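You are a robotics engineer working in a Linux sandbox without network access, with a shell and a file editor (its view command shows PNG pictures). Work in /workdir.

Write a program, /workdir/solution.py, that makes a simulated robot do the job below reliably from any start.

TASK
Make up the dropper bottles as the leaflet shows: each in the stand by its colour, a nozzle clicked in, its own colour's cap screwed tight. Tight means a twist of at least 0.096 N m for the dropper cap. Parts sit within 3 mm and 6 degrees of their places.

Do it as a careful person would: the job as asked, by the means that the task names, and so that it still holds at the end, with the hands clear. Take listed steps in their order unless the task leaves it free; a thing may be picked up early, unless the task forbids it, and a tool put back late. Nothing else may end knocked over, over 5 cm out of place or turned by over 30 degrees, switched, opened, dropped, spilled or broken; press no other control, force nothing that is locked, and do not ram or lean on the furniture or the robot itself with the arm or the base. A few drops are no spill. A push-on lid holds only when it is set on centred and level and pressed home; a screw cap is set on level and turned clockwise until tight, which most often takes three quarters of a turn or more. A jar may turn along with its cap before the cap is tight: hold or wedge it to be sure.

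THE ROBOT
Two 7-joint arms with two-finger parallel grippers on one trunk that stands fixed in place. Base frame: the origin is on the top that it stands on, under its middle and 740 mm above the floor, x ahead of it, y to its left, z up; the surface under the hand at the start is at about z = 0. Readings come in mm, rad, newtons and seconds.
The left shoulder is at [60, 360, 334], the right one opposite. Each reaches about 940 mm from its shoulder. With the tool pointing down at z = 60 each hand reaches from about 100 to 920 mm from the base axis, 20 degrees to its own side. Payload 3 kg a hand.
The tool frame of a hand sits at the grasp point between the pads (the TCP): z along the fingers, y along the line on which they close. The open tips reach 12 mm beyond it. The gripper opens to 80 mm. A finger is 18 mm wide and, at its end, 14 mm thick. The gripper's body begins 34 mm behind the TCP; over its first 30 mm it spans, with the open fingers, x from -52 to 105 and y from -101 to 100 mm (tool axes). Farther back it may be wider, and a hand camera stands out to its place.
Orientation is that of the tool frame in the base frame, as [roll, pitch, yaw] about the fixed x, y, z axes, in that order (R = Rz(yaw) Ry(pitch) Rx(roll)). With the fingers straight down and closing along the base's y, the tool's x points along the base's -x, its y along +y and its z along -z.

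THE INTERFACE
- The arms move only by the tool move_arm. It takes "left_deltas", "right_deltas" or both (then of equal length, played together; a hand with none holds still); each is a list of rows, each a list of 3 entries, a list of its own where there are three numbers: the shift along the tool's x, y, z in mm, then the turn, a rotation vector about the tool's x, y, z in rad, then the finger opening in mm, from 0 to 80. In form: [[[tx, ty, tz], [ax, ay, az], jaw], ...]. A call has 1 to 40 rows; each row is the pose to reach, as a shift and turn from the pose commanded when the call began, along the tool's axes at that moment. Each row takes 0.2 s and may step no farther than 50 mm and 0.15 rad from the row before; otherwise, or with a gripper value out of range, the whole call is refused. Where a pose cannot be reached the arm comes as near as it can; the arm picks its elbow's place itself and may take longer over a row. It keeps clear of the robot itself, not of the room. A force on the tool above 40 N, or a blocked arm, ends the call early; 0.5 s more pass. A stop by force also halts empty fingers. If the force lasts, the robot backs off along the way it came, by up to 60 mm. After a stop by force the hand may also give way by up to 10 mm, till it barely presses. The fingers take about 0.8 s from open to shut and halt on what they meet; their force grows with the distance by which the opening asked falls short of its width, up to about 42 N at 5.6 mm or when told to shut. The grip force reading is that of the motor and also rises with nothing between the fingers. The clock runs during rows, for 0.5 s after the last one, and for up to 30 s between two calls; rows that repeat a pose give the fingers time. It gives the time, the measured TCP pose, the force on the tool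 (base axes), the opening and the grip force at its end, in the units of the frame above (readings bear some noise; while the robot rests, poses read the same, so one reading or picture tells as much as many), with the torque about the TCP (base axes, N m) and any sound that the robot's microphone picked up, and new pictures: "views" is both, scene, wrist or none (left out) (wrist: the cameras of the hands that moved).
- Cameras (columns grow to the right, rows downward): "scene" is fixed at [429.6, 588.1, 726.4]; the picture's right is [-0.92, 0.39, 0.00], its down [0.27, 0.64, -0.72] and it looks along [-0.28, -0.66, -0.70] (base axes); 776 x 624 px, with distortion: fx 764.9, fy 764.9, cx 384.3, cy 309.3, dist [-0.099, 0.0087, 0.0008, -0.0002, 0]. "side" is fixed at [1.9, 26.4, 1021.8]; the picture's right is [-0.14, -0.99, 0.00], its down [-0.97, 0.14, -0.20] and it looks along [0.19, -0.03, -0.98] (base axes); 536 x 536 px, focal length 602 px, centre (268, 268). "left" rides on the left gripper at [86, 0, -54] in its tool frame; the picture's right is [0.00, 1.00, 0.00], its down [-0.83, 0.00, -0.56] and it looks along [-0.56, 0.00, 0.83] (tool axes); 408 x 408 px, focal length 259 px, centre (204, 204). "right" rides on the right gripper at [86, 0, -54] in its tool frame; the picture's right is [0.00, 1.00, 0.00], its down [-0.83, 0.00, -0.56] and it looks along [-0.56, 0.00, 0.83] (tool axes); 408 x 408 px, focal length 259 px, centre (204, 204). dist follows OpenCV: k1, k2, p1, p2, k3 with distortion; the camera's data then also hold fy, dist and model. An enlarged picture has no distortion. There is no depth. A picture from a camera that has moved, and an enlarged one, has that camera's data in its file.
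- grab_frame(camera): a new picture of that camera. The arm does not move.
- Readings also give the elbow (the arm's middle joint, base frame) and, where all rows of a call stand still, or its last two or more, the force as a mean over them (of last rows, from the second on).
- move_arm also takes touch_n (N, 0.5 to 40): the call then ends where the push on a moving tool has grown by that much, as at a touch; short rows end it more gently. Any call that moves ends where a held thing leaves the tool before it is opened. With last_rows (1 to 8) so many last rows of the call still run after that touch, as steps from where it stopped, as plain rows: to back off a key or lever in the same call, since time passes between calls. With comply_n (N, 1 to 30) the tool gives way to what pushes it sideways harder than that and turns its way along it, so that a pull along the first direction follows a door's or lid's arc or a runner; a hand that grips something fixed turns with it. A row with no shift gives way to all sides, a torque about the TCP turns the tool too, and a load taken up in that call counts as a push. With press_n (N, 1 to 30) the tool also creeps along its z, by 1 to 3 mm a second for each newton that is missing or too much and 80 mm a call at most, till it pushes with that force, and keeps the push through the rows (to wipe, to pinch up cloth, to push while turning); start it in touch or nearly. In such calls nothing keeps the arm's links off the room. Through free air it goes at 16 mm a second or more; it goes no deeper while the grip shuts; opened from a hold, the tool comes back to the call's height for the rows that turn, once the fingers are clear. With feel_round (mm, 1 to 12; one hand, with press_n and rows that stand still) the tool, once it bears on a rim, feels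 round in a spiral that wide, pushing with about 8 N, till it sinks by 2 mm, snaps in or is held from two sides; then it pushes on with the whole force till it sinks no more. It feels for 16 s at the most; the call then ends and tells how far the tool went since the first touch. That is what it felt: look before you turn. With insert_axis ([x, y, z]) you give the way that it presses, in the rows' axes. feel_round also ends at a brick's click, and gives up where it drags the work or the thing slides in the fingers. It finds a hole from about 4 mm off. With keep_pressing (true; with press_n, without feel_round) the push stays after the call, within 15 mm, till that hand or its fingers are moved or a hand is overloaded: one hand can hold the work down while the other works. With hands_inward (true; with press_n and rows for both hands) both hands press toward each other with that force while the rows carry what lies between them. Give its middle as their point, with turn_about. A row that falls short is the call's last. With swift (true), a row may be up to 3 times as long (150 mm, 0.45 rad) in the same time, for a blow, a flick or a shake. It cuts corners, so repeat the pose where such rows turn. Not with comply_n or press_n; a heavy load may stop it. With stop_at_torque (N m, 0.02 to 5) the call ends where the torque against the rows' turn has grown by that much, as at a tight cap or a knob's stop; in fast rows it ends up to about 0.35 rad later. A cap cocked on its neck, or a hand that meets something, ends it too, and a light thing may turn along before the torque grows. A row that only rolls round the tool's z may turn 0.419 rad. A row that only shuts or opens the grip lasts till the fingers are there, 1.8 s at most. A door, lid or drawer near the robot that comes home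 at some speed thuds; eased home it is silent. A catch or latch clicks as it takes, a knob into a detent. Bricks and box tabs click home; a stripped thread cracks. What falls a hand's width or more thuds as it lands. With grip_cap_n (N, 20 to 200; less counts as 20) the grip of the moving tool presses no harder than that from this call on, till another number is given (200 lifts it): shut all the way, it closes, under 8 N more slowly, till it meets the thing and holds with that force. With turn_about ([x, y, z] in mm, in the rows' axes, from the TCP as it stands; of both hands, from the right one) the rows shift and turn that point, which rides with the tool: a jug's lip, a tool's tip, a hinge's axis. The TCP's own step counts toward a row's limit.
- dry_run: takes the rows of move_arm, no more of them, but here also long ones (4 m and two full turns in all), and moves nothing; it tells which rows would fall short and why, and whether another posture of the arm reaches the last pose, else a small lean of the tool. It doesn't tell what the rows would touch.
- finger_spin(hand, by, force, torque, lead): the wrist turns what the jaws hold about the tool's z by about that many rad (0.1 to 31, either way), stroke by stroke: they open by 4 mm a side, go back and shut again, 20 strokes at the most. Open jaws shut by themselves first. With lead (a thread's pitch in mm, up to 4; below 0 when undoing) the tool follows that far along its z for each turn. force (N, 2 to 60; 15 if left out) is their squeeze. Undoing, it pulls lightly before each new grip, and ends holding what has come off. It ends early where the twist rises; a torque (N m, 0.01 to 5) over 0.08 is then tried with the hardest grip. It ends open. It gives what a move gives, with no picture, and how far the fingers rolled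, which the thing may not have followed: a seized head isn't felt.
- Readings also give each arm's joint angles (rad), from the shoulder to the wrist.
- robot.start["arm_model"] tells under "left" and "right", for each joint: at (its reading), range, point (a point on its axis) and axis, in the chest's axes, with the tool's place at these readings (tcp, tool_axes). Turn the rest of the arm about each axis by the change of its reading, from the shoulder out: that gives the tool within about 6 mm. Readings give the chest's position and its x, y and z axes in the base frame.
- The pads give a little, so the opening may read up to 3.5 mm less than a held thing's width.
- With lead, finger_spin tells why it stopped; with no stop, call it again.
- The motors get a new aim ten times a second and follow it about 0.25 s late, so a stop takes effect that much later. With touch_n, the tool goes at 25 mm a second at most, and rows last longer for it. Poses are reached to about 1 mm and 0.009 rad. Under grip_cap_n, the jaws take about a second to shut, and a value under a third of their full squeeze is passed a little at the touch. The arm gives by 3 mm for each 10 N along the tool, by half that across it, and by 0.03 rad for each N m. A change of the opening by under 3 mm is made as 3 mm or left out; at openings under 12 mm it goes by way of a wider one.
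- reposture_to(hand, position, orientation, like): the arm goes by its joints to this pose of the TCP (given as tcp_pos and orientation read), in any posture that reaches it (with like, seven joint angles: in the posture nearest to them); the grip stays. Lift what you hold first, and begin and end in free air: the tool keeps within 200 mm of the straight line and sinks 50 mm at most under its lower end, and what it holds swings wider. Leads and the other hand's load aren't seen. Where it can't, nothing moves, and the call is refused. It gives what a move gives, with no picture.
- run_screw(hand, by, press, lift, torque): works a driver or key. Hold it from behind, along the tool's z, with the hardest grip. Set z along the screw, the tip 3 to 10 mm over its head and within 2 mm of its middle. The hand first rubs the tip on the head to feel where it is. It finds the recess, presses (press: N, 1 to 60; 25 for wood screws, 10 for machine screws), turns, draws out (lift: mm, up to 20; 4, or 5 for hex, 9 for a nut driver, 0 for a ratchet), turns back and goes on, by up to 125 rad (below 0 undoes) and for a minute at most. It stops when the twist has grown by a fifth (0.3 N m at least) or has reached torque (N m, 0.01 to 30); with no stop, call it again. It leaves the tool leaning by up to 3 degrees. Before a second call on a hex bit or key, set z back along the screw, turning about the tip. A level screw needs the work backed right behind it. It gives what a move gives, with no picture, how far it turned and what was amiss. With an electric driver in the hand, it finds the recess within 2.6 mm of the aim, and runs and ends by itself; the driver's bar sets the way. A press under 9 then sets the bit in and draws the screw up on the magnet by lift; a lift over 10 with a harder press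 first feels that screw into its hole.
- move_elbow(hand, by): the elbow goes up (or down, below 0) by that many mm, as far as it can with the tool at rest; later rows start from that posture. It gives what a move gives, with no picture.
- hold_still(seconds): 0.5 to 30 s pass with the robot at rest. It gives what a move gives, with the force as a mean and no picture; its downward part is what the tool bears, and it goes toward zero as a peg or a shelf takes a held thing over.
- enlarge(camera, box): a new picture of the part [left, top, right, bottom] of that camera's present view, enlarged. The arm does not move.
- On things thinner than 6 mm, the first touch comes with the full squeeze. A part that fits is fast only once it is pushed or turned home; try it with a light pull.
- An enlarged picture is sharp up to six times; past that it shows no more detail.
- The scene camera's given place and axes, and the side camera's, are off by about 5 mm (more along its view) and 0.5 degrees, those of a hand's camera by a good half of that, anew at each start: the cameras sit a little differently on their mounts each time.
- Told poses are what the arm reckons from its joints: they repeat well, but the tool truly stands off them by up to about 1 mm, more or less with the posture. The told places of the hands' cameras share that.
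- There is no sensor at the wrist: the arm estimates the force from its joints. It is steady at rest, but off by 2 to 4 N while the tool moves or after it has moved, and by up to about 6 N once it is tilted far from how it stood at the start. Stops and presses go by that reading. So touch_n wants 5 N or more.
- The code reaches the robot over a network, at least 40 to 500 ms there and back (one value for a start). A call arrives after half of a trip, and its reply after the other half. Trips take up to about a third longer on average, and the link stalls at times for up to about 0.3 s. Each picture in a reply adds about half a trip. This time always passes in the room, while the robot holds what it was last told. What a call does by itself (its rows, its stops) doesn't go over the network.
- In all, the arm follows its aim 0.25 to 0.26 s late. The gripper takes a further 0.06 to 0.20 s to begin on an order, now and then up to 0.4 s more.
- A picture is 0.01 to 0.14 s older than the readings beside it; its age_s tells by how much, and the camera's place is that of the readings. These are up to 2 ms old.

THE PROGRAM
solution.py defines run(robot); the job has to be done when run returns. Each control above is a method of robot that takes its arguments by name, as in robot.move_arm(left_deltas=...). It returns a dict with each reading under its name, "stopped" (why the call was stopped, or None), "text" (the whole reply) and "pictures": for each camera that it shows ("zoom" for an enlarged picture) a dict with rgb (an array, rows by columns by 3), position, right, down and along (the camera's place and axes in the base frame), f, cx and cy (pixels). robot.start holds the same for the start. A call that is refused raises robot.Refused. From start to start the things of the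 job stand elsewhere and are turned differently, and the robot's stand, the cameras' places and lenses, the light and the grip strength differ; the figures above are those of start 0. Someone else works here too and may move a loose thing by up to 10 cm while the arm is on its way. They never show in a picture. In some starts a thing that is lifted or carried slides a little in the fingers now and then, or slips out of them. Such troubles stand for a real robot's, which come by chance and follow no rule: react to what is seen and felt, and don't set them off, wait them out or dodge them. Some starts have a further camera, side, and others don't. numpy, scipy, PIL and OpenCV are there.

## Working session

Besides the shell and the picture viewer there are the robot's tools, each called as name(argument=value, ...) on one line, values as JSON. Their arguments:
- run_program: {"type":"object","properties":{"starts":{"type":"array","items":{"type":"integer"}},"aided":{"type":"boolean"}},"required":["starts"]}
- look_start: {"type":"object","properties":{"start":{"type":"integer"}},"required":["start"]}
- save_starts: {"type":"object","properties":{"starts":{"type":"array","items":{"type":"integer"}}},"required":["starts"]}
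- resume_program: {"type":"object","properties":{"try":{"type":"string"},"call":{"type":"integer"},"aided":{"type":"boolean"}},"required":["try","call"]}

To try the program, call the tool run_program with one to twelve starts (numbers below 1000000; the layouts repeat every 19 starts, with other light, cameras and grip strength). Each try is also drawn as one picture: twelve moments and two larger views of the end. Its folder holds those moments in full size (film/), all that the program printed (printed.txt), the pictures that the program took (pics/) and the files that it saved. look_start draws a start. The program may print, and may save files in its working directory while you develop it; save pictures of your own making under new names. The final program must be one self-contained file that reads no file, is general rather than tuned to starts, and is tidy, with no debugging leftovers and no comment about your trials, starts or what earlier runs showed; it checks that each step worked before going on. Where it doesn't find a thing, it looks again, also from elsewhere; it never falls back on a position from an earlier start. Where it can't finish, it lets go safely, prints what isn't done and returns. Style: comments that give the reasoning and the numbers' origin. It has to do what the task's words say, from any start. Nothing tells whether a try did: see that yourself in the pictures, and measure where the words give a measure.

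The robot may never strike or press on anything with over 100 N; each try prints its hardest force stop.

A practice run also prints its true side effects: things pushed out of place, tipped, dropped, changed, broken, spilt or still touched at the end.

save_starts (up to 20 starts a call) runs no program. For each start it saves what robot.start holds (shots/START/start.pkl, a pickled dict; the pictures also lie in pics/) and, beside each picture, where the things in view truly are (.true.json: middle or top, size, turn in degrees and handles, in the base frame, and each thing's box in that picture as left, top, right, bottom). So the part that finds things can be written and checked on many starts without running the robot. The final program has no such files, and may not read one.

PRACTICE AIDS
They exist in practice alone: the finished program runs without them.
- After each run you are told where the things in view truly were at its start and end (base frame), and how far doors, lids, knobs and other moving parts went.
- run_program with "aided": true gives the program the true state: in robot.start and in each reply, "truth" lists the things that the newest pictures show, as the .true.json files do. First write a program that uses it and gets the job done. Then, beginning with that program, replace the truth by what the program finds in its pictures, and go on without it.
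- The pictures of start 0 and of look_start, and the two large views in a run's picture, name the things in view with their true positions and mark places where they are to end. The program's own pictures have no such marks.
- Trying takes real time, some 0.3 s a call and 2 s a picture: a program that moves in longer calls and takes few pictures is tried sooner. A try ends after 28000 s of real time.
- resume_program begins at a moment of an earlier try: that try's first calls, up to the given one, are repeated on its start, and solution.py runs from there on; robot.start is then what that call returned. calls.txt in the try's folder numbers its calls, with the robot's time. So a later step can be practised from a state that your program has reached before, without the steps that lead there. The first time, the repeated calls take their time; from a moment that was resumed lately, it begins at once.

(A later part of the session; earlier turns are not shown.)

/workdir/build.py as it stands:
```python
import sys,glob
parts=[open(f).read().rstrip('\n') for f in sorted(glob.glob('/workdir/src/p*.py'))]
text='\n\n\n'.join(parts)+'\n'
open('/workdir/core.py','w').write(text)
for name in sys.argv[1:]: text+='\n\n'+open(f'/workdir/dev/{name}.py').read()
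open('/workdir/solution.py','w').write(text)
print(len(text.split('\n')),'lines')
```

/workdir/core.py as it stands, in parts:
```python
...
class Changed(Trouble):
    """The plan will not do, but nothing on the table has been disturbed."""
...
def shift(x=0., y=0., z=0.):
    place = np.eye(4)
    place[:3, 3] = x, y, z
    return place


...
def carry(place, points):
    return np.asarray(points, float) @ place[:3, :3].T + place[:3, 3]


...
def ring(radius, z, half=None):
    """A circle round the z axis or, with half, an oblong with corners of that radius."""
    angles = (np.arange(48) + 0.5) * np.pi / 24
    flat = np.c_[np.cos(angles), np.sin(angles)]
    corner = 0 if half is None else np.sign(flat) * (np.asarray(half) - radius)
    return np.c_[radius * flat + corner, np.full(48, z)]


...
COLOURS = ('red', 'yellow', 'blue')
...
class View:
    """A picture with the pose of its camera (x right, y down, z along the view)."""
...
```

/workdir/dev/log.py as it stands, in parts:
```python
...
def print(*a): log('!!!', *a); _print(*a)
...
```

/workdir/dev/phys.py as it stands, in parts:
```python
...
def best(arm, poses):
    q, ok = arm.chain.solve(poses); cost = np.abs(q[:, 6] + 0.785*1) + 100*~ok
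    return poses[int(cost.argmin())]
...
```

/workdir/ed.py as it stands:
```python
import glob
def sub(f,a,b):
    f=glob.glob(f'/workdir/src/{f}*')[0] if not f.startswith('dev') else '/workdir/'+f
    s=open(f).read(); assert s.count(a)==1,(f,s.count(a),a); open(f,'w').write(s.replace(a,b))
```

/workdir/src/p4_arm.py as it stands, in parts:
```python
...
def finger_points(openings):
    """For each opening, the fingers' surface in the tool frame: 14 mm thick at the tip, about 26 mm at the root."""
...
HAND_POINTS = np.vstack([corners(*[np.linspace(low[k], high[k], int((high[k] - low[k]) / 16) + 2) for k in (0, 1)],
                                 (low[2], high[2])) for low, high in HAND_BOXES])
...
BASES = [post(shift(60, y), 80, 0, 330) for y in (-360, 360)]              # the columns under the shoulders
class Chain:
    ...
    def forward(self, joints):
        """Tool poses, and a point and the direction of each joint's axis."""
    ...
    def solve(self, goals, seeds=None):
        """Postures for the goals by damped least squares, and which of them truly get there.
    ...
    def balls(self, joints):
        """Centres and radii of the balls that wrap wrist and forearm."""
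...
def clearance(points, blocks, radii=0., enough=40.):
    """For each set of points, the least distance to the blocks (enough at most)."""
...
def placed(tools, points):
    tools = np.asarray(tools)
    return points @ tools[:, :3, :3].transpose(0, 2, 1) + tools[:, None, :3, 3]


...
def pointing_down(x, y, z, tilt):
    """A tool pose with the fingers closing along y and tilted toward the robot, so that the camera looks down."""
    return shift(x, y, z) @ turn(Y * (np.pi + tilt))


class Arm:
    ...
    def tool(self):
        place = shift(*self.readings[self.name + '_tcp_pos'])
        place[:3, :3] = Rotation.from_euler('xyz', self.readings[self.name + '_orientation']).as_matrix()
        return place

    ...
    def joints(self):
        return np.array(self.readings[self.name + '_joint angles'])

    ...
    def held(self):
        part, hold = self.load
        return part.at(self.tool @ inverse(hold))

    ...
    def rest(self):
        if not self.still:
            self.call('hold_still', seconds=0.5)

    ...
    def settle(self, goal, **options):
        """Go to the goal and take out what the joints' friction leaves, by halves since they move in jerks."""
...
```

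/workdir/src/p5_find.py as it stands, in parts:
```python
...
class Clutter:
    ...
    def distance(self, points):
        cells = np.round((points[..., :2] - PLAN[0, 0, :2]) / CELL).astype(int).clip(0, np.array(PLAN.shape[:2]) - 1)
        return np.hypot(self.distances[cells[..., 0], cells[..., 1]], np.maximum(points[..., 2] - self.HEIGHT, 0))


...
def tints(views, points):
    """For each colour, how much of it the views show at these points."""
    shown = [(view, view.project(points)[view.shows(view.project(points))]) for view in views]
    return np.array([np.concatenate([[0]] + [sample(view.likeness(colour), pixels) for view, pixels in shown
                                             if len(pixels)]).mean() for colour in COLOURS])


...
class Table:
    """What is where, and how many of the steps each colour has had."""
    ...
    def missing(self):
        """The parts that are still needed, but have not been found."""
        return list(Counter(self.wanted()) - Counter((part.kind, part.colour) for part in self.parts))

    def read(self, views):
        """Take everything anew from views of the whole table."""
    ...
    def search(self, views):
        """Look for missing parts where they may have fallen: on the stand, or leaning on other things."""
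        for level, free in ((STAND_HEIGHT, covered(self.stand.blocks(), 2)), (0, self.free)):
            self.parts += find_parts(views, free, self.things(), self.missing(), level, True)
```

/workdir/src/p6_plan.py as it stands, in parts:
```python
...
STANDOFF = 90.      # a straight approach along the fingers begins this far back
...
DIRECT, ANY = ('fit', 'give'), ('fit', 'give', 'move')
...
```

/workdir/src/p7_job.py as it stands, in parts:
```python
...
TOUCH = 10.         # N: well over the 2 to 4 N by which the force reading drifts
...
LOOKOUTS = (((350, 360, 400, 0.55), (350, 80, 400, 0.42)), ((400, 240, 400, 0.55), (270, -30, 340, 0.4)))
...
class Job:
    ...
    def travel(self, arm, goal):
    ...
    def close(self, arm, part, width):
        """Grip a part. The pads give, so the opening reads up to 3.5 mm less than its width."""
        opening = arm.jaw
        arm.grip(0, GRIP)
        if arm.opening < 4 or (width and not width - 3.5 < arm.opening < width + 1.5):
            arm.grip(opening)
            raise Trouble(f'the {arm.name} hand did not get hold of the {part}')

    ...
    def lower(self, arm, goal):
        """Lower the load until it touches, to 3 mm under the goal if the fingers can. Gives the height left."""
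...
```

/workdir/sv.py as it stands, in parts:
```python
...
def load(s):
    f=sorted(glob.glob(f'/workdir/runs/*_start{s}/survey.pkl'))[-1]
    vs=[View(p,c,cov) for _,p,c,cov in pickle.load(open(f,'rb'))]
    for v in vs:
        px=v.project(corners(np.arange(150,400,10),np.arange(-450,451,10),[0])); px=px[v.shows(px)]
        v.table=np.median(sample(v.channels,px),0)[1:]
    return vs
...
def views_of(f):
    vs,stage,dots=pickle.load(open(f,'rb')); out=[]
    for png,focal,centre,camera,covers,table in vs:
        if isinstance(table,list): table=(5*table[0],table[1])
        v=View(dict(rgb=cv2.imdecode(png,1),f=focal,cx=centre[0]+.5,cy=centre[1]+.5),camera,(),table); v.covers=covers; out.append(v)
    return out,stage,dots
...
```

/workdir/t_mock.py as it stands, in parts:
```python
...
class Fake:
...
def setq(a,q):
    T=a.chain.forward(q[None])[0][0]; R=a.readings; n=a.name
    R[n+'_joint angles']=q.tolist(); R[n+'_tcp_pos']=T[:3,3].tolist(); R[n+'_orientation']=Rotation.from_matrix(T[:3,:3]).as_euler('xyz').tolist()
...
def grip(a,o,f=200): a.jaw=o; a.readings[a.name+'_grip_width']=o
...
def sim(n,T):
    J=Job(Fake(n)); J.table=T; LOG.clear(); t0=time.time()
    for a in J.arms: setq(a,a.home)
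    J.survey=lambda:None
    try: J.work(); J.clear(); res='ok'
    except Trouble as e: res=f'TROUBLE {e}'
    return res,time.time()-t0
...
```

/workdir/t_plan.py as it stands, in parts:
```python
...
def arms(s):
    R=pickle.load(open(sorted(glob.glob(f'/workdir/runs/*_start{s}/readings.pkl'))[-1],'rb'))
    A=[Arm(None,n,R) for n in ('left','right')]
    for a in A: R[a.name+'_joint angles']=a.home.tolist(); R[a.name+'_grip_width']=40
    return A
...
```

```bash
cd /workdir && cat > /tmp/e3.py <<'EOF'
from ed import sub
sub('p7', '''        self.failures.append(goal)      # struck off again if all goes well
''', '''        self.failures += [goal] * 2     # struck off again: one when the hand is there, one when the part is lifted
''')
sub('p7', '''        arm.settle(goal, touch_n=TOUCH)
        self.close(arm, part, grasp.width if grasp.use in DIRECT else None)
''', '''        arm.settle(goal, touch_n=TOUCH)
        self.failures.pop()
        self.close(arm, part, grasp.width if grasp.use in DIRECT else None)
''')
sub('p7', '''        arm.rest()
        if not stopped:     # take the push out, or the hand would sink once it opens
''', '''        arm.rest()
        if not stopped and arm.tool[2, 3] > goal[2, 3] + 6:     # more than it gives without feeling a touch
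            raise Changed(f'the {arm.name} arm does not get down')
        if not stopped:     # take the push out, or the hand would sink once it opens
''')
sub('p7', '''                self.travel(arm, joints)
                break
        else:       # it is set down on whatever is under it, and is not to be taken in the same way again
            place = shift(z=-arm.held.lowest) @ arm.held.place
            self.failures += [place @ hold] * 2
        place = shift(z=max(self.lower(arm, place @ hold), 0)) @ place
''', '''                self.travel(arm, joints)
                left = self.lower(arm, place @ hold)
                break
        else:       # it is set down on whatever is under it, and is not to be taken in the same way again
            place = shift(z=-arm.held.lowest) @ arm.held.place
            self.failures += [place @ hold] * 2
            left = self.lower(arm, place @ hold)
        place = shift(z=max(left, 0)) @ place
''')
sub('p7', '''        return best[1] if best[0] > 0.42 else None
''', '''        # An empty pocket has edges that may pass for a neck, so the shoulder has to show the colour too.
        empty = kind == 'bottle' and tints([view], carry(seat, ring(13, 60)))[COLOURS.index(colour)] < 0.2
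        return best[1] if best[0] > 0.4 and not empty else None
''')
EOF
PYTHONPATH=.:$PYTHONPATH python /tmp/e3.py; python build.py log; cat sv.py; cat > /tmp/tt.py <<'EOF'
from sv import *
out=[]
for f in sorted(glob.glob('runs/03[89]_start*/fit*_seat_neck.jpg')):
    name,kind,vs,start,spread,reach,bl,axes,place,match=pickle.load(open(f[:-14]+'.pkl','rb'))
    png,focal,centre,camera,covers,table=vs[0]
    v=View(dict(rgb=cv2.imdecode(png,1),f=focal,cx=centre[0],cy=centre[1]),camera,covers,table)
    out.append((round(float(tints([v],carry(start,ring(13,60))).max()),2),round(float(match),2),f.split('/')[1][:11]))
print(len(out),sorted(out)[:22])
EOF
PYTHONPATH=.:$PYTHONPATH python /tmp/tt.py
```

```text
2207 lines
import pickle,glob,numpy as np,cv2,time
from core import *
from layouts import truth
np.set_printoptions(precision=2,suppress=True,linewidth=170)
def load(s):
    f=sorted(glob.glob(f'/workdir/runs/*_start{s}/survey.pkl'))[-1]
    vs=[View(p,c,cov) for _,p,c,cov in pickle.load(open(f,'rb'))]
    for v in vs:
        px=v.project(corners(np.arange(150,400,10),np.arange(-450,451,10),[0])); px=px[v.shows(px)]
        v.table=np.median(sample(v.channels,px),0)[1:]
    return vs
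def tr(s,name): return [t for t in truth(s) if name in t['name']]
def views_of(f):
    vs,stage,dots=pickle.load(open(f,'rb')); out=[]
    for png,focal,centre,camera,covers,table in vs:
        if isinstance(table,list): table=(5*table[0],table[1])
        v=View(dict(rgb=cv2.imdecode(png,1),f=focal,cx=centre[0]+.5,cy=centre[1]+.5),camera,(),table); v.covers=covers; out.append(v)
    return out,stage,dots
def crops(vs,p,r,f=lambda v:v.rgb[...,::-1],size=200):
    ims=[]
    for v in vs:
        c=v.project(np.array(p,float)); h=r*v.scale(np.array(p,float)); M=np.array([[size/2/h,0,0],[0,size/2/h,0]]); M[:,2]=size/2-c*size/2/h
        im=f(v)
        if im.ndim==2: im=cv2.merge([(np.clip(im,0,1)*255).astype(np.uint8)]*3)
        ims.append(cv2.warpAffine(np.ascontiguousarray(im),M,(size,size)))
    return np.hstack(ims)Traceback (most recent call last):
  File "/tmp/tt.py", line 6, in <module>
    v=View(dict(rgb=cv2.imdecode(png,1),f=focal,cx=centre[0],cy=centre[1]),camera,covers,table)
  File "/workdir/core.py", line 260, in __init__
    self.covers = [self.hull(cover)[1] for cover in covers]
                   ~~~~~~~~~^^^^^^^
  File "/workdir/core.py", line 283, in hull
    pixels = self.project(points)
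  File "/workdir/core.py", line 267, in project
    local = (points - self.eye) @ self.camera[:3, :3]
             ~~~~~~~^~~~~~~~~~
ValueError: operands could not be broadcast together with shapes (8,2) (3,) 
```

```bash
cd /workdir && cat >> sv.py <<'EOF'

def unslim(s):
    png,focal,centre,camera,covers,table=s
    if isinstance(table,list): table=(5*table[0],table[1])
    v=View(dict(rgb=cv2.imdecode(png,1),f=focal,cx=centre[0]+.5,cy=centre[1]+.5),camera,(),table); v.covers=covers; return v
EOF
sed -i 's/^    png,focal.*//; s/^    v=View.*/    v=unslim(vs[0])/' /tmp/tt.py; PYTHONPATH=.:$PYTHONPATH python /tmp/tt.py
cat > mkw2.py <<'EOF'
from sv import *
import sys
for d in sys.argv[1:]:
    n=int(d.split('start')[1]); vs,stage,dots=views_of(f'runs/{d}/survey1.pkl'); T=Table(); T.read(vs)
    if T.missing(): T.search(vs)
    print(n,T.missing()); pickle.dump(T,open(f'v/world{n}.pkl','wb'))
EOF
cat mkworlds.py; (timeout 280 python -u t_mock.py q 19 26 12 13 14 & timeout 280 python -u t_mock.py q 34 15 16 17; wait)
```

```text
64 [(0.0, 0.31, '039_start22'), (0.0, 0.35, '039_start22'), (0.0, 0.39, '039_start22'), (0.0, 0.42, '039_start22'), (0.0, 0.47, '039_start22'), (0.43, 0.75, '038_start29'), (0.48, 0.65, '039_start34'), (0.49, 0.93, '039_start22'), (0.51, 0.85, '039_start22'), (0.52, 0.58, '039_start26'), (0.56, 0.87, '039_start37'), (0.57, 0.83, '039_start23'), (0.59, 0.48, '039_start34'), (0.59, 0.94, '038_start23'), (0.6, 0.43, '038_start27'), (0.6, 0.77, '038_start24'), (0.6, 0.89, '039_start37'), (0.6, 0.91, '038_start27'), (0.6, 0.93, '039_start23'), (0.61, 0.43, '038_start27'), (0.61, 0.69, '038_start29'), (0.61, 0.83, '039_start22')]
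from sv import *
import re,sys
for f in sorted(glob.glob('runs/03[78]_*/survey1.pkl'))[int(sys.argv[1])::2]:
    s=int(re.search(r'start(\d+)',f).group(1)); vs,stage,dots=views_of(f); T=Table(); T.read(vs)
    if T.missing(): print(s,T.missing())
    pickle.dump(T,open(f'v/world{s}.pkl','wb'))
there is no free way for the left arm; planning anew
there is no free way for the left arm; planning anew
there is no free way for the left arm; planning anew
there is no free way for the left arm; planning anew
== 19 TROUBLE there is no free way for the left arm 16 

   yellow cap[ 257. -365.] l:move/28/3.8
== 34 ok 30 
   yellow cap[110. -21.] l:move/43/6.9 >>>>PUT[ 300. -240.] 
   nozzle[460.  30.] r:move/33/3.7 >>>>>PUT[ 460. -240.] 
   nozzle[ 97. 128.] r:move/17/2.4 >>>>PUT[ 300. -120.] 
== 26 ok 21 
== 15 ok 32 
   nozzle[460.  28.] r:move/33/3.7 >>>>PUT[ 380. -240.] 
   nozzle[ 97. 127.] r:move/17/2.5 >>>>PUT[ 300. -120.] 
   yellow cap[110. -22.] l:move/43/6.8 >>>>>PUT[ 300. -200.] 
== 12 ok 30 
   nozzle[470. -22.] r:move/17/2.5 >>>>PUT[ 340. -320.] 
   nozzle[107.  34.] r:move/31/7.3 >>>>PUT[ 300. -240.] 
== 16 ok 34 
   nozzle[ 306. -110.] l:move/22/4.2 >>>>PUT[ 340. -360.] 
   nozzle[126.   5.] r:move/17/6.9 >>>>>>PUT[ 420. -280.] 
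   nozzle[322. -42.] l:move/33/5.0 >>>>PUT[380.  40.] 
== 13 ok 28 
   nozzle[ 430. -138.] l:move/19/3.2 >>>PUT[ 460. -360.] 
   nozzle[221. -94.] l:move/17/0.3 >>PUT[220. -80.] 
== 14 ok 39 
   red cap[ 346. -383.] l:move/26/0.4 >>>PUT[ 380. -360.] 
   nozzle[ 369. -184.] l:move/31/3.7 >>>>PUT[340. 120.] 
   nozzle[ 154. -246.] l:move/32/4.4 >>>>PUT[340. 280.] 
   yellow cap[ 248. -323.] l:move/28/1.3 >>>>>PUT[380.  40.] 
   blue cap[ 413. -223.] l:move/32/2.0 >>>>PUT[380. 200.] 
== 17 ok 62 
   nozzle[169. -54.] l:move/17/0.4 >>PUT[220. -80.] 
   yellow cap[ 123. -226.] l:move/29/4.4 >>>>PUT[340.   0.] 
```

```bash
cd /workdir && cat > /tmp/e4.py <<'EOF'
from ed import sub
sub('p7', '''        return best[1] if best[0] > 0.4 and not empty else None
''', '''        return best[1] if best[0] > (0.3 if kind == 'bottle' else 0.42) and not empty else None
''')
sub('p6', '''    for back, arch, height in itertools.product((0, STANDOFF), (0, 0.25, 0.5, None), (0, 130, 180, 250, 340)):
''', '''    bends = [*itertools.product((0, 0.25, 0.5), (False, True)), (None, False)]
    for back, (arch, cut), height in itertools.product((0, STANDOFF), bends, (0, 130, 180, 250, 340)):
''')
sub('p6', '''        # Between the raised ends the way may arch, with the shoulder leaning back, or lead by the home posture.
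        middle = np.where(used[:, None], raised, ends).mean(0)
        vias = [arm.home] if arch is None else [middle - arch * np.eye(7)[1]] if arch else []
''', '''        # Between them the way swings wide, unless it is cut short. It may arch, with the shoulder leaning back,
        # or lead by the home posture.
        middle = np.where(used[:, None], raised, ends).mean(0)
        if cut:
            chord = arm.chain.forward(middle[None])[0]
            chord[0, :2, 3] = outer[:, :2, 3].mean(0)
            middle = arm.chain.solve(chord, middle)[0][0]
        vias = [arm.home] if arch is None else [middle - arch * np.eye(7)[1]] if arch or cut else []
''')
EOF
PYTHONPATH=.:$PYTHONPATH python /tmp/e4.py; python build.py log; (timeout 280 python -u t_mock.py v 19 & timeout 280 python -u t_mock.py q 35 23; wait)
```

```text
2213 lines
there is no free way for the left arm; planning anew
there is no free way for the left arm; planning anew
there is no free way for the left arm; planning anew
there is no free way for the left arm; planning anew
== 35 ok 36 
   nozzle[322. -42.] l:move/33/5.1 >>>>PUT[ 340. -360.] 
   nozzle[127.   6.] r:move/17/6.7 >>>>>>PUT[380.  80.] 
   nozzle[ 306. -109.] l:move/24/4.4 >>>>>PUT[ 420. -280.] 
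   nozzle[ 340. -360.] l:move/17/0.3 >>>PUT[ 340. -360.] 
== 19 ok 48 
   yellow cap[ 257. -365.] l:move/32/2.6 
   yellow cap[ 257. -365.] l:move/32/2.8 
   yellow cap[ 257. -365.] l:move/43/3.3 >>>PUT[ 460. -320.] 
   nozzle[ 137. -170.] l:move/33/3.6 >>>
   nozzle[ 137. -170.] l:move/33/3.8 >>>PUT[300.  80.] 
   blue bottle[237. 222.] r:fit/34/0.3 >>>
   yellow bottle[321. 211.] r:fit/34/0.3 >
   red bottle[128. 237.] r:fit/34/4.4 >>>
   nozzle[300.  80.] r:give/12/0.3 >>>meet[330. -10. 106.] >>>>>>>
   nozzle[ 366. -227.] l:give/12/0.3 >>>meet[330.  10. 106.] >>>>>>>>>
   nozzle[326. -87.] l:move/17/1.8 >>>>>>PUT[300. 120.] 
   nozzle[300. 120.] l:give/12/3.4 >>>meet[330.  80. 106.] >>>>>
   blue cap[ 252. -272.] l:give/26/0.8 >>>meet[330.  10. 106.] >>>>>>>roll5.0 
   yellow cap[ 460. -320.] l:give/26/0.3 >>>>meet[ 385. -271.  156.] >>>>>>>>roll5.1 
   red cap[ 356. -293.] l:give/26/0.5 >>>meet[ 385. -271.  156.] >>>>>>>roll5.1 >
== 23 ok 33 
   nozzle[200. -95.] l:move/17/0.3 >>>>PUT[ 340. -360.] 
   yellow cap[  85. -121.] l:move/26/0.7 >>>>>>PUT[ 460. -320.] 
```

```bash
cd /workdir && cat > t_route.py <<'EOF'
import t_mock,core,sys
from t_mock import *
_route=core.route; N=[0]
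def route(arm,goal,blocks):
    try: return _route(arm,goal,blocks)
    except Changed:
        N[0]+=1; pickle.dump((arm.name,arm.joints,goal,blocks,arm.load,arm.opening),open(f'/tmp/route{N[0]}.pkl','wb')); raise
core.route=route
n=int(sys.argv[1]); print(sim(n,pickle.load(open(f'v/world{n}.pkl','rb'))),N)
J=Job(Fake(n))
for k in range(1,N[0]+1):
    name,q,goal,blocks,load,op=pickle.load(open(f'/tmp/route{k}.pkl','rb')); arm=J.arms[name=='right']; setq(arm,q); arm.load=load; grip(arm,op)
    print('--',k,q,goal,arm.chain.forward(np.array([q,goal]))[0][:,:3,3].round(),bool(load))
    rec=[]; _leg=core.leg; _ar=core.arm_room
    def ar(a,joints,bl):
        r=_ar(a,joints,bl); T=a.chain.forward(joints)[0]; P=placed(T,np.vstack([finger_points(op)[0],HAND_POINTS])); h=clearance(P,bl+BASES)
        i=np.minimum(r,h).argmin(); b,rad=a.chain.balls(joints[i:i+1]); db=np.array([x.distance(b[0])-rad for x in bl]); j=np.unravel_index(db.argmin(),db.shape)
        rec.append((round(min(r[i],h[i]),1),round(r[0]),round(r[-1]),round(h[-1]),f'{i}/{len(r)}',T[i,:3,3].round(),'ball' if r[i]<h[i] else 'hand',j[1],getattr(bl[j[0]],'place',np.eye(4))[:3,3].round())); return r
    core.arm_room=ar
    try: _route(arm,goal,blocks)
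    except Changed: pass
    core.arm_room=_ar
    for r in sorted(rec,key=lambda r:-r[0])[:3]: print(*r)
EOF
timeout 280 python -u t_route.py 19
```

```text
there is no free way for the left arm; planning anew
there is no free way for the left arm; planning anew
there is no free way for the left arm; planning anew
('ok', 45.10185766220093) [3]
-- 1 [-0.11 -0.64 -0.    2.2  -0.04  1.88 -0.12] [ 1.29  1.03 -0.    1.02  0.03  1.18  0.31] [[ 340.  400.  500.]
 [ 262. -373.  106.]] False
-11.7 40 10 33 40/89 [538.  74. 421.] ball 2 [1124.    0.    0.]
-11.7 40 10 33 42/91 [538.  74. 421.] ball 2 [1124.    0.    0.]
-14.0 40 10 33 73/89 [ 406. -286.  269.] ball 2 [ 360. -400.  564.]
-- 2 [-0.11 -0.64 -0.    2.2  -0.04  1.88 -0.12] [ 1.29  1.03  0.    1.02  0.03  1.19 -2.83] [[ 340.  400.  500.]
 [ 262. -373.  106.]] False
-13.9 40 10 33 88/107 [ 407. -285.  270.] ball 2 [ 360. -400.  564.]
-15.4 40 10 33 94/111 [ 403. -296.  268.] ball 2 [ 360. -400.  564.]
-19.3 40 10 33 81/110 [ 328. -252.  277.] ball 2 [ 360. -400.  564.]
-- 3 [ 1.04  1.1   0.    0.92 -0.    1.13 -1.76] [ 1.43  0.35 -0.    2.27  0.    0.52  0.38] [[ 460. -320.  107.]
 [ 138. -170.  103.]] False
-4.1 40 7 32 63/70 [ 169. -192.  105.] ball 2 [  60. -360.  334.]
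-4.4 40 7 32 66/75 [ 164. -189.  132.] ball 1 [  60. -360.  334.]
-6.0 40 7 32 63/69 [ 172. -204.  136.] ball 1 [  60. -360.  334.]
```

```bash
cd /workdir && cat > /tmp/e5.py <<'EOF'
from ed import sub
sub('p4', '''        self.home = self.chain.solve([pointing_down(340, self.side * 400, 500, 0.3)])[0][0]    # clear of the other arm
''', '''        self.home = self.chain.solve([pointing_down(320, self.side * 400, 610, 0.3)])[0][0]     # the other passes under
''')
EOF
PYTHONPATH=.:$PYTHONPATH python /tmp/e5.py; python build.py log; (timeout 280 python -u t_route.py 19 & timeout 280 python -u t_mock.py q 14 17 22; wait); python - <<'EOF'
from t_mock import *
J=Job(Fake(19))
for a in J.arms:
    print(a.home, a.chain.low,a.chain.high)
    for l in LOOKOUTS:
        for x,y,z,t in l:
            q=a.chain.solve([pointing_down(x,a.side*y,z,t)])[0]; b,r=a.chain.balls(q); print((b[0,:,0]+r).max().round(),end=' ')
    print()
EOF
```

```text
2213 lines
there is no free way for the left arm; planning anew
== 14 ok 39 
   red cap[ 346. -383.] l:move/26/0.4 >>>PUT[ 380. -360.] 
   nozzle[ 369. -184.] l:move/31/3.8 >>>>PUT[340. 120.] 
   nozzle[ 154. -246.] l:move/32/4.4 >>>PUT[340. 280.] 
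   yellow cap[ 248. -323.] l:move/28/1.3 >>>>PUT[380.  40.] 
   blue cap[ 413. -223.] l:move/32/2.0 >>>PUT[380. 200.] 
('ok', 41.61982274055481) [1]
-- 1 [ 1.01  1.09 -0.    0.94  0.11  1.11  1.56] [ 1.43  0.35 -0.    2.27  0.    0.52  0.38] [[ 468. -315.  107.]
 [ 138. -170.  103.]] False
-2.4 40 7 32 58/63 [ 163. -187.  104.] ball 2 [  60. -360.  334.]
-2.9 40 7 32 61/69 [ 163. -187.  132.] ball 1 [  60. -360.  334.]
-4.0 40 7 32 58/63 [ 172. -202.  135.] ball 1 [  60. -360.  334.]
== 17 ok 42 
   nozzle[169. -54.] l:move/17/0.4 >>PUT[220. -80.] 
   yellow cap[ 123. -226.] l:move/29/4.4 >>>>>PUT[ 340. -360.] 
== 22 ok 27 
   nozzle[415.  12.] r:move/33/3.6 >>>>PUT[340. 360.] 
   red cap[ 402. -242.] l:move/26/0.3 >>>>PUT[ 420. -320.] 
[-0.12 -0.58 -0.    1.86 -0.04  2.16 -0.13] [-2.86 -1.73 -2.86  0.1  -2.86 -0.58 -3.65] [2.86 1.73 2.86 3.04 2.86 3.12 2.08]
528.0 502.0 578.0 418.0 
[-0.12 -0.58 -0.    1.86 -0.04  2.16 -0.14] [-2.86 -1.73 -2.86  0.1  -2.86 -0.58 -3.65] [2.86 1.73 2.86 3.04 2.86 3.12 2.08]
528.0 502.0 578.0 418.0 
```

run_program(starts=[38,43,49,52,54,55])

```text
start 38: the program ran to its end; ended at 1412 s after 1153 calls; force stops 0; side effects: none; picture: runs/041_start38/film.png
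truly, at the start (base frame, mm): bottle stand middle [172.0, 28.0, 13.0], turned 131.0 degrees; paint bottle middle [129.0, 237.0, 39.0], turned 61.0 degrees; paint bottle middle [321.0, 211.0, 39.0], turned 42.0 degrees; paint bottle middle [238.0, 222.0, 39.0], turned -115.0 degrees; dropper nozzle middle [138.0, -169.0, 6.0], turned 164.0 degrees; dropper cap middle [357.0, -293.0, 13.0], turned -48.0 degrees; dropper nozzle middle [327.0, -87.0, 6.0], turned 26.0 degrees; dropper cap middle [257.0, -365.0, 13.0], turned 110.0 degrees; dropper nozzle middle [367.0, -227.0, 6.0], turned -22.0 degrees; dropper cap middle [253.0, -273.0, 13.0], turned 103.0 degrees; dropper leaflet middle [503.0, 30.0, 133.0], turned -89.0 degrees; paint pot middle [530.0, -470.0, 44.0], turned -93.0 degrees; paint pot middle [480.0, -560.0, 44.0], turned -66.0 degrees; box lid middle [495.0, 460.0, 147.0], turned -90.0 degrees; storage box middle [495.0, 460.0, 76.0], turned -90.0 degrees; nozzle holder middle [213.0, -195.0, 8.0], turned -86.0 degrees
truly, at the end (base frame, mm): bottle stand middle [172.0, 29.0, 13.0], turned 131.0 degrees; paint bottle middle [207.0, -26.0, 43.0], turned 40.0 degrees; paint bottle middle [165.0, 23.0, 43.0], turned -141.0 degrees; paint bottle middle [123.0, 71.0, 43.0], turned -51.0 degrees; dropper nozzle middle [207.0, -26.0, 92.0], turned 174.0 degrees; dropper cap middle [207.0, -26.0, 90.0], turned 70.0 degrees; dropper nozzle middle [123.0, 71.0, 92.0], turned -141.0 degrees; dropper cap middle [165.0, 23.0, 90.0], turned 71.0 degrees; dropper nozzle middle [165.0, 23.0, 92.0], turned -142.0 degrees; dropper cap middle [123.0, 71.0, 90.0], turned 85.0 degrees
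the red bottle is not home; looking again
the left arm fell short by 47 mm and 0.01 rad; planning anew
All three bottles are made up.

start 43: the program ran to its end; ended at 1852 s after 1122 calls; force stops 0; side effects: none; picture: runs/041_start43/film.png
truly, at the start (base frame, mm): bottle stand middle [312.0, 102.0, 13.0], turned -110.0 degrees; paint bottle middle [188.0, 270.0, 39.0], turned 148.0 degrees; paint bottle middle [249.0, 344.0, 39.0], turned -15.0 degrees; paint bottle middle [328.0, 301.0, 39.0], turned 72.0 degrees; dropper nozzle middle [208.0, 63.0, 6.0], turned 69.0 degrees; dropper cap middle [487.0, -127.0, 13.0], turned -151.0 degrees; dropper nozzle middle [387.0, -156.0, 6.0], turned 128.0 degrees; dropper cap middle [218.0, -246.0, 13.0], turned -20.0 degrees; dropper nozzle middle [427.0, -47.0, 6.0], turned 16.0 degrees; dropper cap middle [198.0, -162.0, 13.0], turned -42.0 degrees; dropper leaflet middle [561.0, 140.0, 133.0], turned -93.0 degrees; box lid middle [595.0, 560.0, 147.0], turned -90.0 degrees; storage box middle [595.0, 560.0, 76.0], turned -90.0 degrees; paint pot middle [630.0, -370.0, 44.0], turned -93.0 degrees
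truly, at the end (base frame, mm): bottle stand middle [313.0, 103.0, 13.0], turned -110.0 degrees; paint bottle middle [344.0, 159.0, 43.0], turned 159.0 degrees; paint bottle middle [322.0, 99.0, 43.0], turned -20.0 degrees; paint bottle middle [300.0, 40.0, 43.0], turned 159.0 degrees; dropper nozzle middle [300.0, 39.0, 92.0], turned 144.0 degrees; dropper cap middle [344.0, 159.0, 90.0], turned 88.0 degrees; dropper nozzle middle [344.0, 160.0, 92.0], turned 128.0 degrees; dropper cap middle [322.0, 99.0, 90.0], turned 55.0 degrees; dropper nozzle middle [322.0, 99.0, 92.0], turned -170.0 degrees; dropper cap middle [300.0, 40.0, 90.0], turned 55.0 degrees
the yellow bottle has slid in the right hand; planning anew
the red bottle has slid in the right hand; planning anew
the yellow cap cannot be taken as planned; planning anew
All three bottles are made up.

start 49: the program ran to its end; ended at 1352 s after 1055 calls; force stops 0; side effects: none; picture: runs/041_start49/film.png
truly, at the start (base frame, mm): bottle stand middle [257.0, -13.0, 13.0], turned 15.0 degrees; paint bottle middle [185.0, 174.0, 39.0], turned 67.0 degrees; paint bottle middle [416.0, 88.0, 39.0], turned 156.0 degrees; paint bottle middle [255.0, 145.0, 39.0], turned -48.0 degrees; dropper nozzle middle [228.0, -269.0, 6.0], turned 69.0 degrees; dropper cap middle [528.0, -289.0, 13.0], turned 120.0 degrees; dropper nozzle middle [392.0, -309.0, 6.0], turned -124.0 degrees; dropper cap middle [174.0, -201.0, 13.0], turned -47.0 degrees; dropper nozzle middle [421.0, -79.0, 6.0], turned 81.0 degrees; dropper cap middle [398.0, -357.0, 13.0], turned -22.0 degrees; dropper leaflet middle [604.0, -15.0, 133.0], turned -93.0 degrees; paint pot middle [630.0, -520.0, 44.0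], turned -93.0 degrees; paint pot middle [580.0, -610.0, 44.0], turned -66.0 degrees; nozzle holder middle [330.0, -225.0, 8.0], turned -90.0 degrees; box lid middle [595.0, 410.0, 147.0], turned -90.0 degrees; storage box middle [595.0, 410.0, 76.0], turned -90.0 degrees
truly, at the end (base frame, mm): bottle stand middle [258.0, -13.0, 13.0], turned 15.0 degrees; paint bottle middle [194.0, -21.0, 43.0], turned 105.0 degrees; paint bottle middle [256.0, -4.0, 43.0], turned 105.0 degrees; paint bottle middle [317.0, 13.0, 43.0], turned -165.0 degrees; dropper nozzle middle [317.0, 13.0, 92.0], turned -180.0 degrees; dropper cap middle [194.0, -21.0, 90.0], turned -149.0 degrees; dropper nozzle middle [256.0, -4.0, 92.0], turned 177.0 degrees; dropper cap middle [256.0, -4.0, 90.0], turned -169.0 degrees; dropper nozzle middle [194.0, -21.0, 92.0], turned 137.0 degrees; dropper cap middle [317.0, 13.0, 90.0], turned -135.0 degrees
the left arm fell short by 14 mm and 0.05 rad; planning anew
the left arm fell short by 13 mm and 0.01 rad; planning anew
the left arm fell short by 11 mm and 0.24 rad; planning anew
All three bottles are made up.

start 52: the program ran to its end; ended at 1606 s after 1103 calls; force stops 1, the hardest at 40 N; side effects: none; picture: runs/041_start52/film.png
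truly, at the start (base frame, mm): bottle stand middle [261.0, -43.0, 13.0], turned -38.0 degrees; paint bottle middle [84.0, 151.0, 39.0], turned 86.0 degrees; paint bottle middle [488.0, 154.0, 39.0], turned -69.0 degrees; paint bottle middle [207.0, 181.0, 39.0], turned 83.0 degrees; dropper nozzle middle [153.0, -246.0, 6.0], turned -154.0 degrees; dropper cap middle [346.0, -383.0, 13.0], turned -106.0 degrees; dropper nozzle middle [405.0, -276.0, 6.0], turned -156.0 degrees; dropper cap middle [246.0, -323.0, 13.0], turned 138.0 degrees; dropper nozzle middle [368.0, -183.0, 6.0], turned 44.0 degrees; dropper cap middle [412.0, -222.0, 13.0], turned 138.0 degrees; dropper leaflet middle [563.0, -108.0, 133.0], turned -87.0 degrees; paint pot middle [630.0, -520.0, 44.0], turned -93.0 degrees; paint pot middle [580.0, -610.0, 44.0], turned -66.0 degrees; box lid middle [595.0, 410.0, 147.0], turned -90.0 degrees; storage box middle [595.0, 410.0, 76.0], turned -90.0 degrees; nozzle holder middle [292.0, -216.0, 8.0], turned -93.0 degrees
truly, at the end (base frame, mm): bottle stand middle [262.0, -42.0, 13.0], turned -38.0 degrees; paint bottle middle [218.0, 4.0, 43.0], turned 142.0 degrees; paint bottle middle [269.0, -34.0, 43.0], turned -130.0 degrees; paint bottle middle [319.0, -74.0, 43.0], turned -130.0 degrees; dropper nozzle middle [218.0, 4.0, 92.0], turned -107.0 degrees; dropper cap middle [218.0, 4.0, 90.0], turned 54.0 degrees; dropper nozzle middle [319.0, -74.0, 92.0], turned 169.0 degrees; dropper cap middle [269.0, -34.0, 90.0], turned -146.0 degrees; dropper nozzle middle [269.0, -34.0, 92.0], turned 97.0 degrees; dropper cap middle [319.0, -74.0, 90.0], turned -130.0 degrees
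All three bottles are made up.

start 54: the program ran to its end; ended at 1645 s after 1120 calls; force stops 0; side effects: none; picture: runs/041_start54/film.png
truly, at the start (base frame, mm): bottle stand middle [231.0, 80.0, 13.0], turned -84.0 degrees; paint bottle middle [159.0, 450.0, 39.0], turned 105.0 degrees; paint bottle middle [326.0, 251.0, 39.0], turned 10.0 degrees; paint bottle middle [233.0, 331.0, 39.0], turned 31.0 degrees; dropper nozzle middle [126.0, 6.0, 6.0], turned 64.0 degrees; dropper cap middle [397.0, -151.0, 13.0], turned 138.0 degrees; dropper nozzle middle [304.0, -110.0, 6.0], turned -54.0 degrees; dropper cap middle [150.0, -153.0, 13.0], turned 140.0 degrees; dropper nozzle middle [321.0, -42.0, 6.0], turned 121.0 degrees; dropper cap middle [291.0, -194.0, 13.0], turned -111.0 degrees; dropper leaflet middle [545.0, 122.0, 133.0], turned -86.0 degrees; box lid middle [545.0, 560.0, 147.0], turned -90.0 degrees; paint pot middle [580.0, -370.0, 44.0], turned -93.0 degrees; storage box middle [545.0, 560.0, 76.0], turned -90.0 degrees; paint pot middle [530.0, -460.0, 44.0], turned -66.0 degrees; nozzle holder middle [280.0, -75.0, 8.0], turned -90.0 degrees
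truly, at the end (base frame, mm): bottle stand middle [231.0, 82.0, 13.0], turned -84.0 degrees; paint bottle middle [234.0, 146.0, 43.0], turned 96.0 degrees; paint bottle middle [241.0, 83.0, 43.0], turned 96.0 degrees; paint bottle middle [248.0, 19.0, 43.0], turned -85.0 degrees; dropper nozzle middle [248.0, 20.0, 92.0], turned -174.0 degrees; dropper cap middle [234.0, 146.0, 90.0], turned 66.0 degrees; dropper nozzle middle [241.0, 83.0, 92.0], turned -57.0 degrees; dropper cap middle [241.0, 83.0, 90.0], turned 66.0 degrees; dropper nozzle middle [234.0, 146.0, 92.0], turned -40.0 degrees; dropper cap middle [248.0, 19.0, 90.0], turned 65.0 degrees
the red bottle is not home; looking again
All three bottles are made up.

start 55: the program ran to its end; ended at 1523 s after 1287 calls; force stops 0; side effects: none; picture: runs/041_start55/film.png
truly, at the start (base frame, mm): bottle stand middle [246.0, 81.0, 13.0], turned -164.0 degrees; paint bottle middle [268.0, 286.0, 39.0], turned -162.0 degrees; paint bottle middle [405.0, 178.0, 39.0], turned -88.0 degrees; paint bottle middle [274.0, 226.0, 39.0], turned -61.0 degrees; dropper nozzle middle [168.0, -54.0, 6.0], turned 120.0 degrees; dropper cap middle [431.0, -228.0, 13.0], turned -122.0 degrees; dropper nozzle middle [309.0, -82.0, 6.0], turned -178.0 degrees; dropper cap middle [121.0, -225.0, 13.0], turned 120.0 degrees; dropper nozzle middle [392.0, -42.0, 6.0], turned 128.0 degrees; dropper cap middle [258.0, -283.0, 13.0], turned 94.0 degrees; dropper leaflet middle [584.0, -38.0, 133.0], turned -86.0 degrees; box lid middle [595.0, 460.0, 147.0], turned -90.0 degrees; storage box middle [595.0, 460.0, 76.0], turned -90.0 degrees; nozzle holder middle [330.0, -175.0, 8.0], turned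 -90.0 degrees; paint pot middle [630.0, -470.0, 44.0], turned -93.0 degrees; paint pot middle [580.0, -560.0, 44.0], turned -66.0 degrees
truly, at the end (base frame, mm): bottle stand middle [247.0, 83.0, 13.0], turned -165.0 degrees; paint bottle middle [311.0, 90.0, 43.0], turned 106.0 degrees; paint bottle middle [249.0, 74.0, 43.0], turned -75.0 degrees; paint bottle middle [188.0, 56.0, 43.0], turned 104.0 degrees; dropper nozzle middle [249.0, 74.0, 92.0], turned 74.0 degrees; dropper cap middle [311.0, 90.0, 90.0], turned -135.0 degrees; dropper nozzle middle [188.0, 56.0, 92.0], turned -166.0 degrees; dropper cap middle [249.0, 74.0, 90.0], turned 48.0 degrees; dropper nozzle middle [311.0, 90.0, 92.0], turned -152.0 degrees; dropper cap middle [188.0, 56.0, 90.0], turned 74.0 degrees
the nozzle slipped out of the left hand; looking again
the blue bottle has slid in the right hand; planning anew
the nozzle does not go in; looking again
All three bottles are made up.
```

```bash
cd /workdir && rm -rf src_bak_041 && cp -r src src_bak_041 && python brief.py q 041 | grep -v refuses | sed -E 's/ w2[45]\.[0-9]//g; s/m\.[0-9]+//g' | cut -c1-170
```

```text
== 041_start38
  SURVEY missing []
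42 nozzle l move c3.6 (fixtures holder #1 0.52) PUT_DOWN
102 blue bottle r fit c0.3
161 yellow bottle r fit c0.3
231 red bottle r fit c4.4
  !!! the red bottle is not home; looking again
  SURVEY missing [('bottle', 'red')] RESUME
342 nozzle r give c0.8
449 nozzle l give c0.3
580 nozzle l move c2.0 PUT_DOWN
628 nozzle l give c3.3
743 blue cap l give c0.7 z97.9 T4.99 z95.3 T4.98 z93.0 T4.89 z90.5 T0.93! z85.6
945 red cap l give c0.5 z97.5 T4.96 z95.3 T5.00 z92.9 T4.96 z90.7 T0.91! z89.9
1145 yellow cap l give c3.2
  !!! the left arm fell short by 47 mm and 0.01 rad; planning anew
1172 yellow cap l move c2.8 PUT_DOWN
1219 yellow cap l give c0.3 z97.6 T5.10 z95.3 T5.02 z93.0 T4.98 z90.7 T0.80! z89.8
  !!! All three bottles are made up.
END 1167.433336019516
== 041_start43
  SURVEY missing []
74 nozzle r move c2.1 PUT_DOWN
136 blue bottle r fit c0.3
210 yellow bottle r fit c2.8
  !!! the yellow bottle has slid in the right hand; planning anew PUT_DOWN
328 yellow bottle r fit c0.3
401 red bottle r fit c2.4
  !!! the red bottle has slid in the right hand; planning anew PUT_DOWN
492 red bottle r fit c0.3
562 nozzle l give c0.3
731 nozzle l give c2.1
896 nozzle r give c1.5
1036 blue cap l give c0.5 z97.9 T4.96 z95.5 T4.78 z93.2 T4.89 z90.9 T0.66! z90.2
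1274 yellow cap l give c2.9
  !!! the yellow cap cannot be taken as planned; planning anew
1307 yellow cap l give c1.0 z98.1 T4.99 z95.1 T4.58 z92.8 T4.69 z90.5 T0.84! z90.1
1570 red cap l give c4.9 z98. T4.99 z95.4 T4.49 z93.1 T4.48 z90.7 T0.50! z90.5
  !!! All three bottles are made up.
END 1355.1629967689514
== 041_start49
  SURVEY missing []
45 red cap r move c5.0 w42.8 PUT_DOWN
104 blue bottle r fit c1.0
157 yellow bottle l fit c0.3
225 red bottle r fit c0.3
291 nozzle r give c0.3
393 nozzle l give c0.7
493 nozzle l give c3.3
  !!! the left arm fell short by 14 mm and 0.05 rad; planning anew
510 nozzle l move c3.3
  !!! the left arm fell short by 13 mm and 0.01 rad; planning anew
524 nozzle l move c3.3 PUT_DOWN
575 nozzle r give c0.3
689 blue cap r give c3.1 z97.7 T4.99 z95.5 T5.00 z93.2 T4.89 z90.9 T0.50! z90.3
901 red cap r give c2.6 z97.8 T5.00 z95.4 T4.98 z93.2 T5.00 z90.7 T0.75! z90.4
1098 yellow cap l give c5.9
  !!! the left arm fell short by 11 mm and 0.24 rad; planning anew
1115 yellow cap l move c2.9 PUT_DOWN
1163 yellow cap r give c0.3 z97.9 T4.99 z95.2 T4.98 z93.0 T5.00 z90.6 T0.65! z90.3
  !!! All three bottles are made up.
END 1111.3679897785187
== 041_start52
  SURVEY missing []
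60 red cap l move c0.5 PUT_DOWN
114 blue cap l move c2.0 PUT_DOWN (resting cap #8 0.30)
168 nozzle l move c3.3 PUT_DOWN
220 nozzle l move c4.8 PUT_DOWN (resting nozzle #17 0.11)
282 yellow cap l move c1.2 PUT_DOWN
344 blue bottle r fit c0.3
411 red bottle r fit c0.8
472 yellow bottle l fit c6.6
547 nozzle l give c0.7
663 nozzle r give c3.2
791 nozzle l give c2.6
924 blue cap r give c0.3 z97.5 T4.98 z94.9 T4.60 z92.7 T4.58 z90.2 T0.25! z90.3
1155 yellow cap r give c0.3 z97.2 T4.97 z95.3 T4.88 z92.5 T4.79 z89.8 T0.44! z90.2
1377 red cap l give c0.9 z97.5 T5.02 z94.9 T5.00 z92.6 T4.97 z90.2 T1.23! z90.2
  !!! All three bottles are made up.
END 1300.0753576755524
== 041_start54
  SURVEY missing []
62 nozzle r move c6.7 PUT_DOWN
128 nozzle l move c4.3 PUT_DOWN
196 nozzle l move c4.5 PUT_DOWN (resting nozzle #14 0.03)
242 yellow bottle r fit c0.3
327 blue bottle r fit c1.6
424 red bottle l fit c8.4
  !!! the red bottle is not home; looking again
  SURVEY missing [('bottle', 'red')] RESUME
559 nozzle l give c0.3
690 nozzle l give c0.3
...
951 yellow cap l give c0.3 z98.0 T4.96 z95.6 T4.79 z93.1 T4.80 z90.8 T0.96! z90.0
1175 red cap l give c2.0 z98.3 T4.97 z96.0 T4.69 z93.2 T4.58 z91.0 T0.88! z90.4
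1391 blue cap l give c8.5 (resting cap #93 0.45) (resting cap #94 0.43) (resting cap #95 0.48) z98.2 T4.98 z95.9 T4.99 z93.5 T4.89 z91.1 T1.04! z90.5
  !!! All three bottles are made up.
END 1249.6945226192474
== 041_start55
  SURVEY missing []
39 yellow cap l move c4.3 PUT_DOWN
115 nozzle l move c0.4 PUT_DOWN
  !!! the nozzle slipped out of the left hand; looking again
  SURVEY missing []
172 red bottle r fit c0.5
244 blue bottle r fit c0.3
  !!! the blue bottle has slid in the right hand; planning anew PUT_DOWN
326 blue bottle r fit c0.3
392 yellow bottle r fit c0.3
450 nozzle l give c0.4
559 nozzle l give c0.4
  !!! the nozzle does not go in; looking again PUT_DOWN
  SURVEY missing [] RESUME
760 nozzle r fit c0.3 (look_at_seat neck #61 0.48)
828 nozzle l give c0.4
928 blue cap l give c0.3 (resting cap #76 0.54) (resting cap #77 0.52) z97.8 T4.98 z95.6 T4.88 z93.4 T4.87 z91.0 T0.97! z90.4
1116 yellow cap l give c0.3 z97.7 T4.98 z95.1 T4.77 z92.7 T4.78 z90.5 T0.74! z90.0
1339 red cap r give c3.5 z97.9 T4.98 z96.0 T5.01 z93.1 T5.00 z91.1 T0.89! z90.4
  !!! All three bottles are made up.
END 1256.559812784195
```

```bash
cd /workdir && grep -n -m1 -B8 -A4 "stops so far" runs/041_start52/log.txt | cut -c1-300; for s in 38 54; do echo == $s; grep -B9 "not home" runs/041_start$s/log.txt | cut -c1-200; done
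```

```text
260-LOWER t=531 real=347 left
261-      533.1 l move_arm 8 {'touch_n': 8} p=[267.3, -36.3, 98.6] F=[-0.7, -0.2, -0.8] Mz=-0.11 w=17.2  ["stopped in row 5 (left hand): the force on the tool changed by as much as was asked; the commanded pose now lies on the row's line, as far along as the tool got"]
262-   -> 17.834482246355222
263-LOWER t=534 real=350 left
264-      535.6 l move_arm 6 {'touch_n': 8} p=[266.5, -36.5, 98.2] F=[-0.8, 0.3, -2.0] Mz=-0.09 w=17.2  ["stopped in row 3 (left hand): the force on the tool changed by as much as was asked; the commanded pose now lies on the row's line, as far along as the tool got"]
265-   -> 17.634482246355233
266-      537.8 l move_arm 1  p=[265.9, -36.4, 101.8] F=[-1.6, 0.2, -2.6] Mz=-0.12 w=17.2  
267-LOWER t=538 real=354 left
268:      540.1 l move_arm 7 {'touch_n': 8} p=[265.8, -36.0, 80.6] F=[-1.4, 1.4, -0.1] Mz=-0.1 w=17.2  ['stops so far: 1, the hardest at 40 N', 'stopped in row 7 (left hand): the force on the tool passed its limit at 40 N (the readings are from after the stop); the commanded pose is now the measured
269-      541.4 l hold_still  {'seconds': 0.5} p=[265.9, -36.0, 80.6] F=[-1.5, 1.3, -0.5] Mz=-0.1 w=17.2  ['stops so far: 1, the hardest at 40 N']
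270-   -> -0.16551775364477805
271-      542.5 l move_arm 1 {'grip_cap_n': 200} p=[265.8, -36.0, 80.5] F=[-1.7, 1.0, -0.6] Mz=-0.08 w=27.0  ['stops so far: 1, the hardest at 40 N']
272-      543.8 l hold_still  {'seconds': 0.5} p=[265.9, -36.0, 80.5] F=[-1.8, 1.0, -0.7] Mz=-0.1 w=27.0  ['stops so far: 1, the hardest at 40 N']
== 38
LOWER t=287 real=218 right
      288.0 r move_arm 8 {'touch_n': 8} p=[207.8, -26.7, 72.7] F=[1.3, 1.6, -1.8] Mz=0.46 w=33.0  ["stopped in row 4 (right hand): the force on the tool changed by as much as was asked; the commanded 
   -> 18.27732544859567
LOWER t=289 real=220 right
      291.1 r move_arm 6 {'touch_n': 8} p=[207.5, -26.4, 54.4] F=[-0.5, 2.0, 2.1] Mz=0.37 w=33.0  ["stopped in row 6 (right hand): the force on the tool changed by as much as was asked; the commanded 
   -> 0.177325448595667
      293.2 r move_arm 1 {'grip_cap_n': 200} p=[207.5, -26.4, 54.4] F=[-0.4, 2.0, 2.1] Mz=0.38 w=43.1  
      295.8 r move_arm 5  p=[207.9, -27.5, 124.2] F=[0.2, 1.9, -0.6] Mz=0.4 w=43.1  
   look_at_seat neck #23 match=1.00 fits=2 d=[-0.89  0.64  2.94] w=[0. 0. 0.] at=[206.43 -26.15   6.84]
!!! the red bottle is not home; looking again
== 54
      483.7 l move_arm 1  p=[232.6, 145.8, 108.6] F=[-1.6, 2.7, -1.5] Mz=0.51 w=17.1  
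      486.1 l move_arm 1  p=[232.9, 144.7, 108.4] F=[-1.7, 3.2, -1.4] Mz=0.64 w=17.1  
      487.1 l move_arm 1  p=[233.0, 144.8, 108.4] F=[-1.7, 2.9, -1.4] Mz=0.64 w=17.1  
LOWER t=487 real=332 left
      489.6 l move_arm 8 {'touch_n': 8} p=[233.6, 145.3, 82.1] F=[-0.5, 2.0, 0.4] Mz=0.6 w=17.1  ["stopped in row 8 (left hand): the force on the tool changed by as much as was asked; the commanded po
   -> 0.7360855372113377
      492.1 l move_arm 1 {'grip_cap_n': 200} p=[232.8, 145.4, 82.1] F=[-1.0, 2.5, -0.9] Mz=0.65 w=27.2  
      495.2 l move_arm 5  p=[232.7, 145.5, 151.4] F=[-2.2, 2.8, -0.8] Mz=0.51 w=27.2  
   look_at_seat neck #32 match=1.00 fits=2 d=[0.26 0.58 3.7 ] w=[0. 0. 0.] at=[233.08 145.72   7.6 ]
!!! the red bottle is not home; looking again
```

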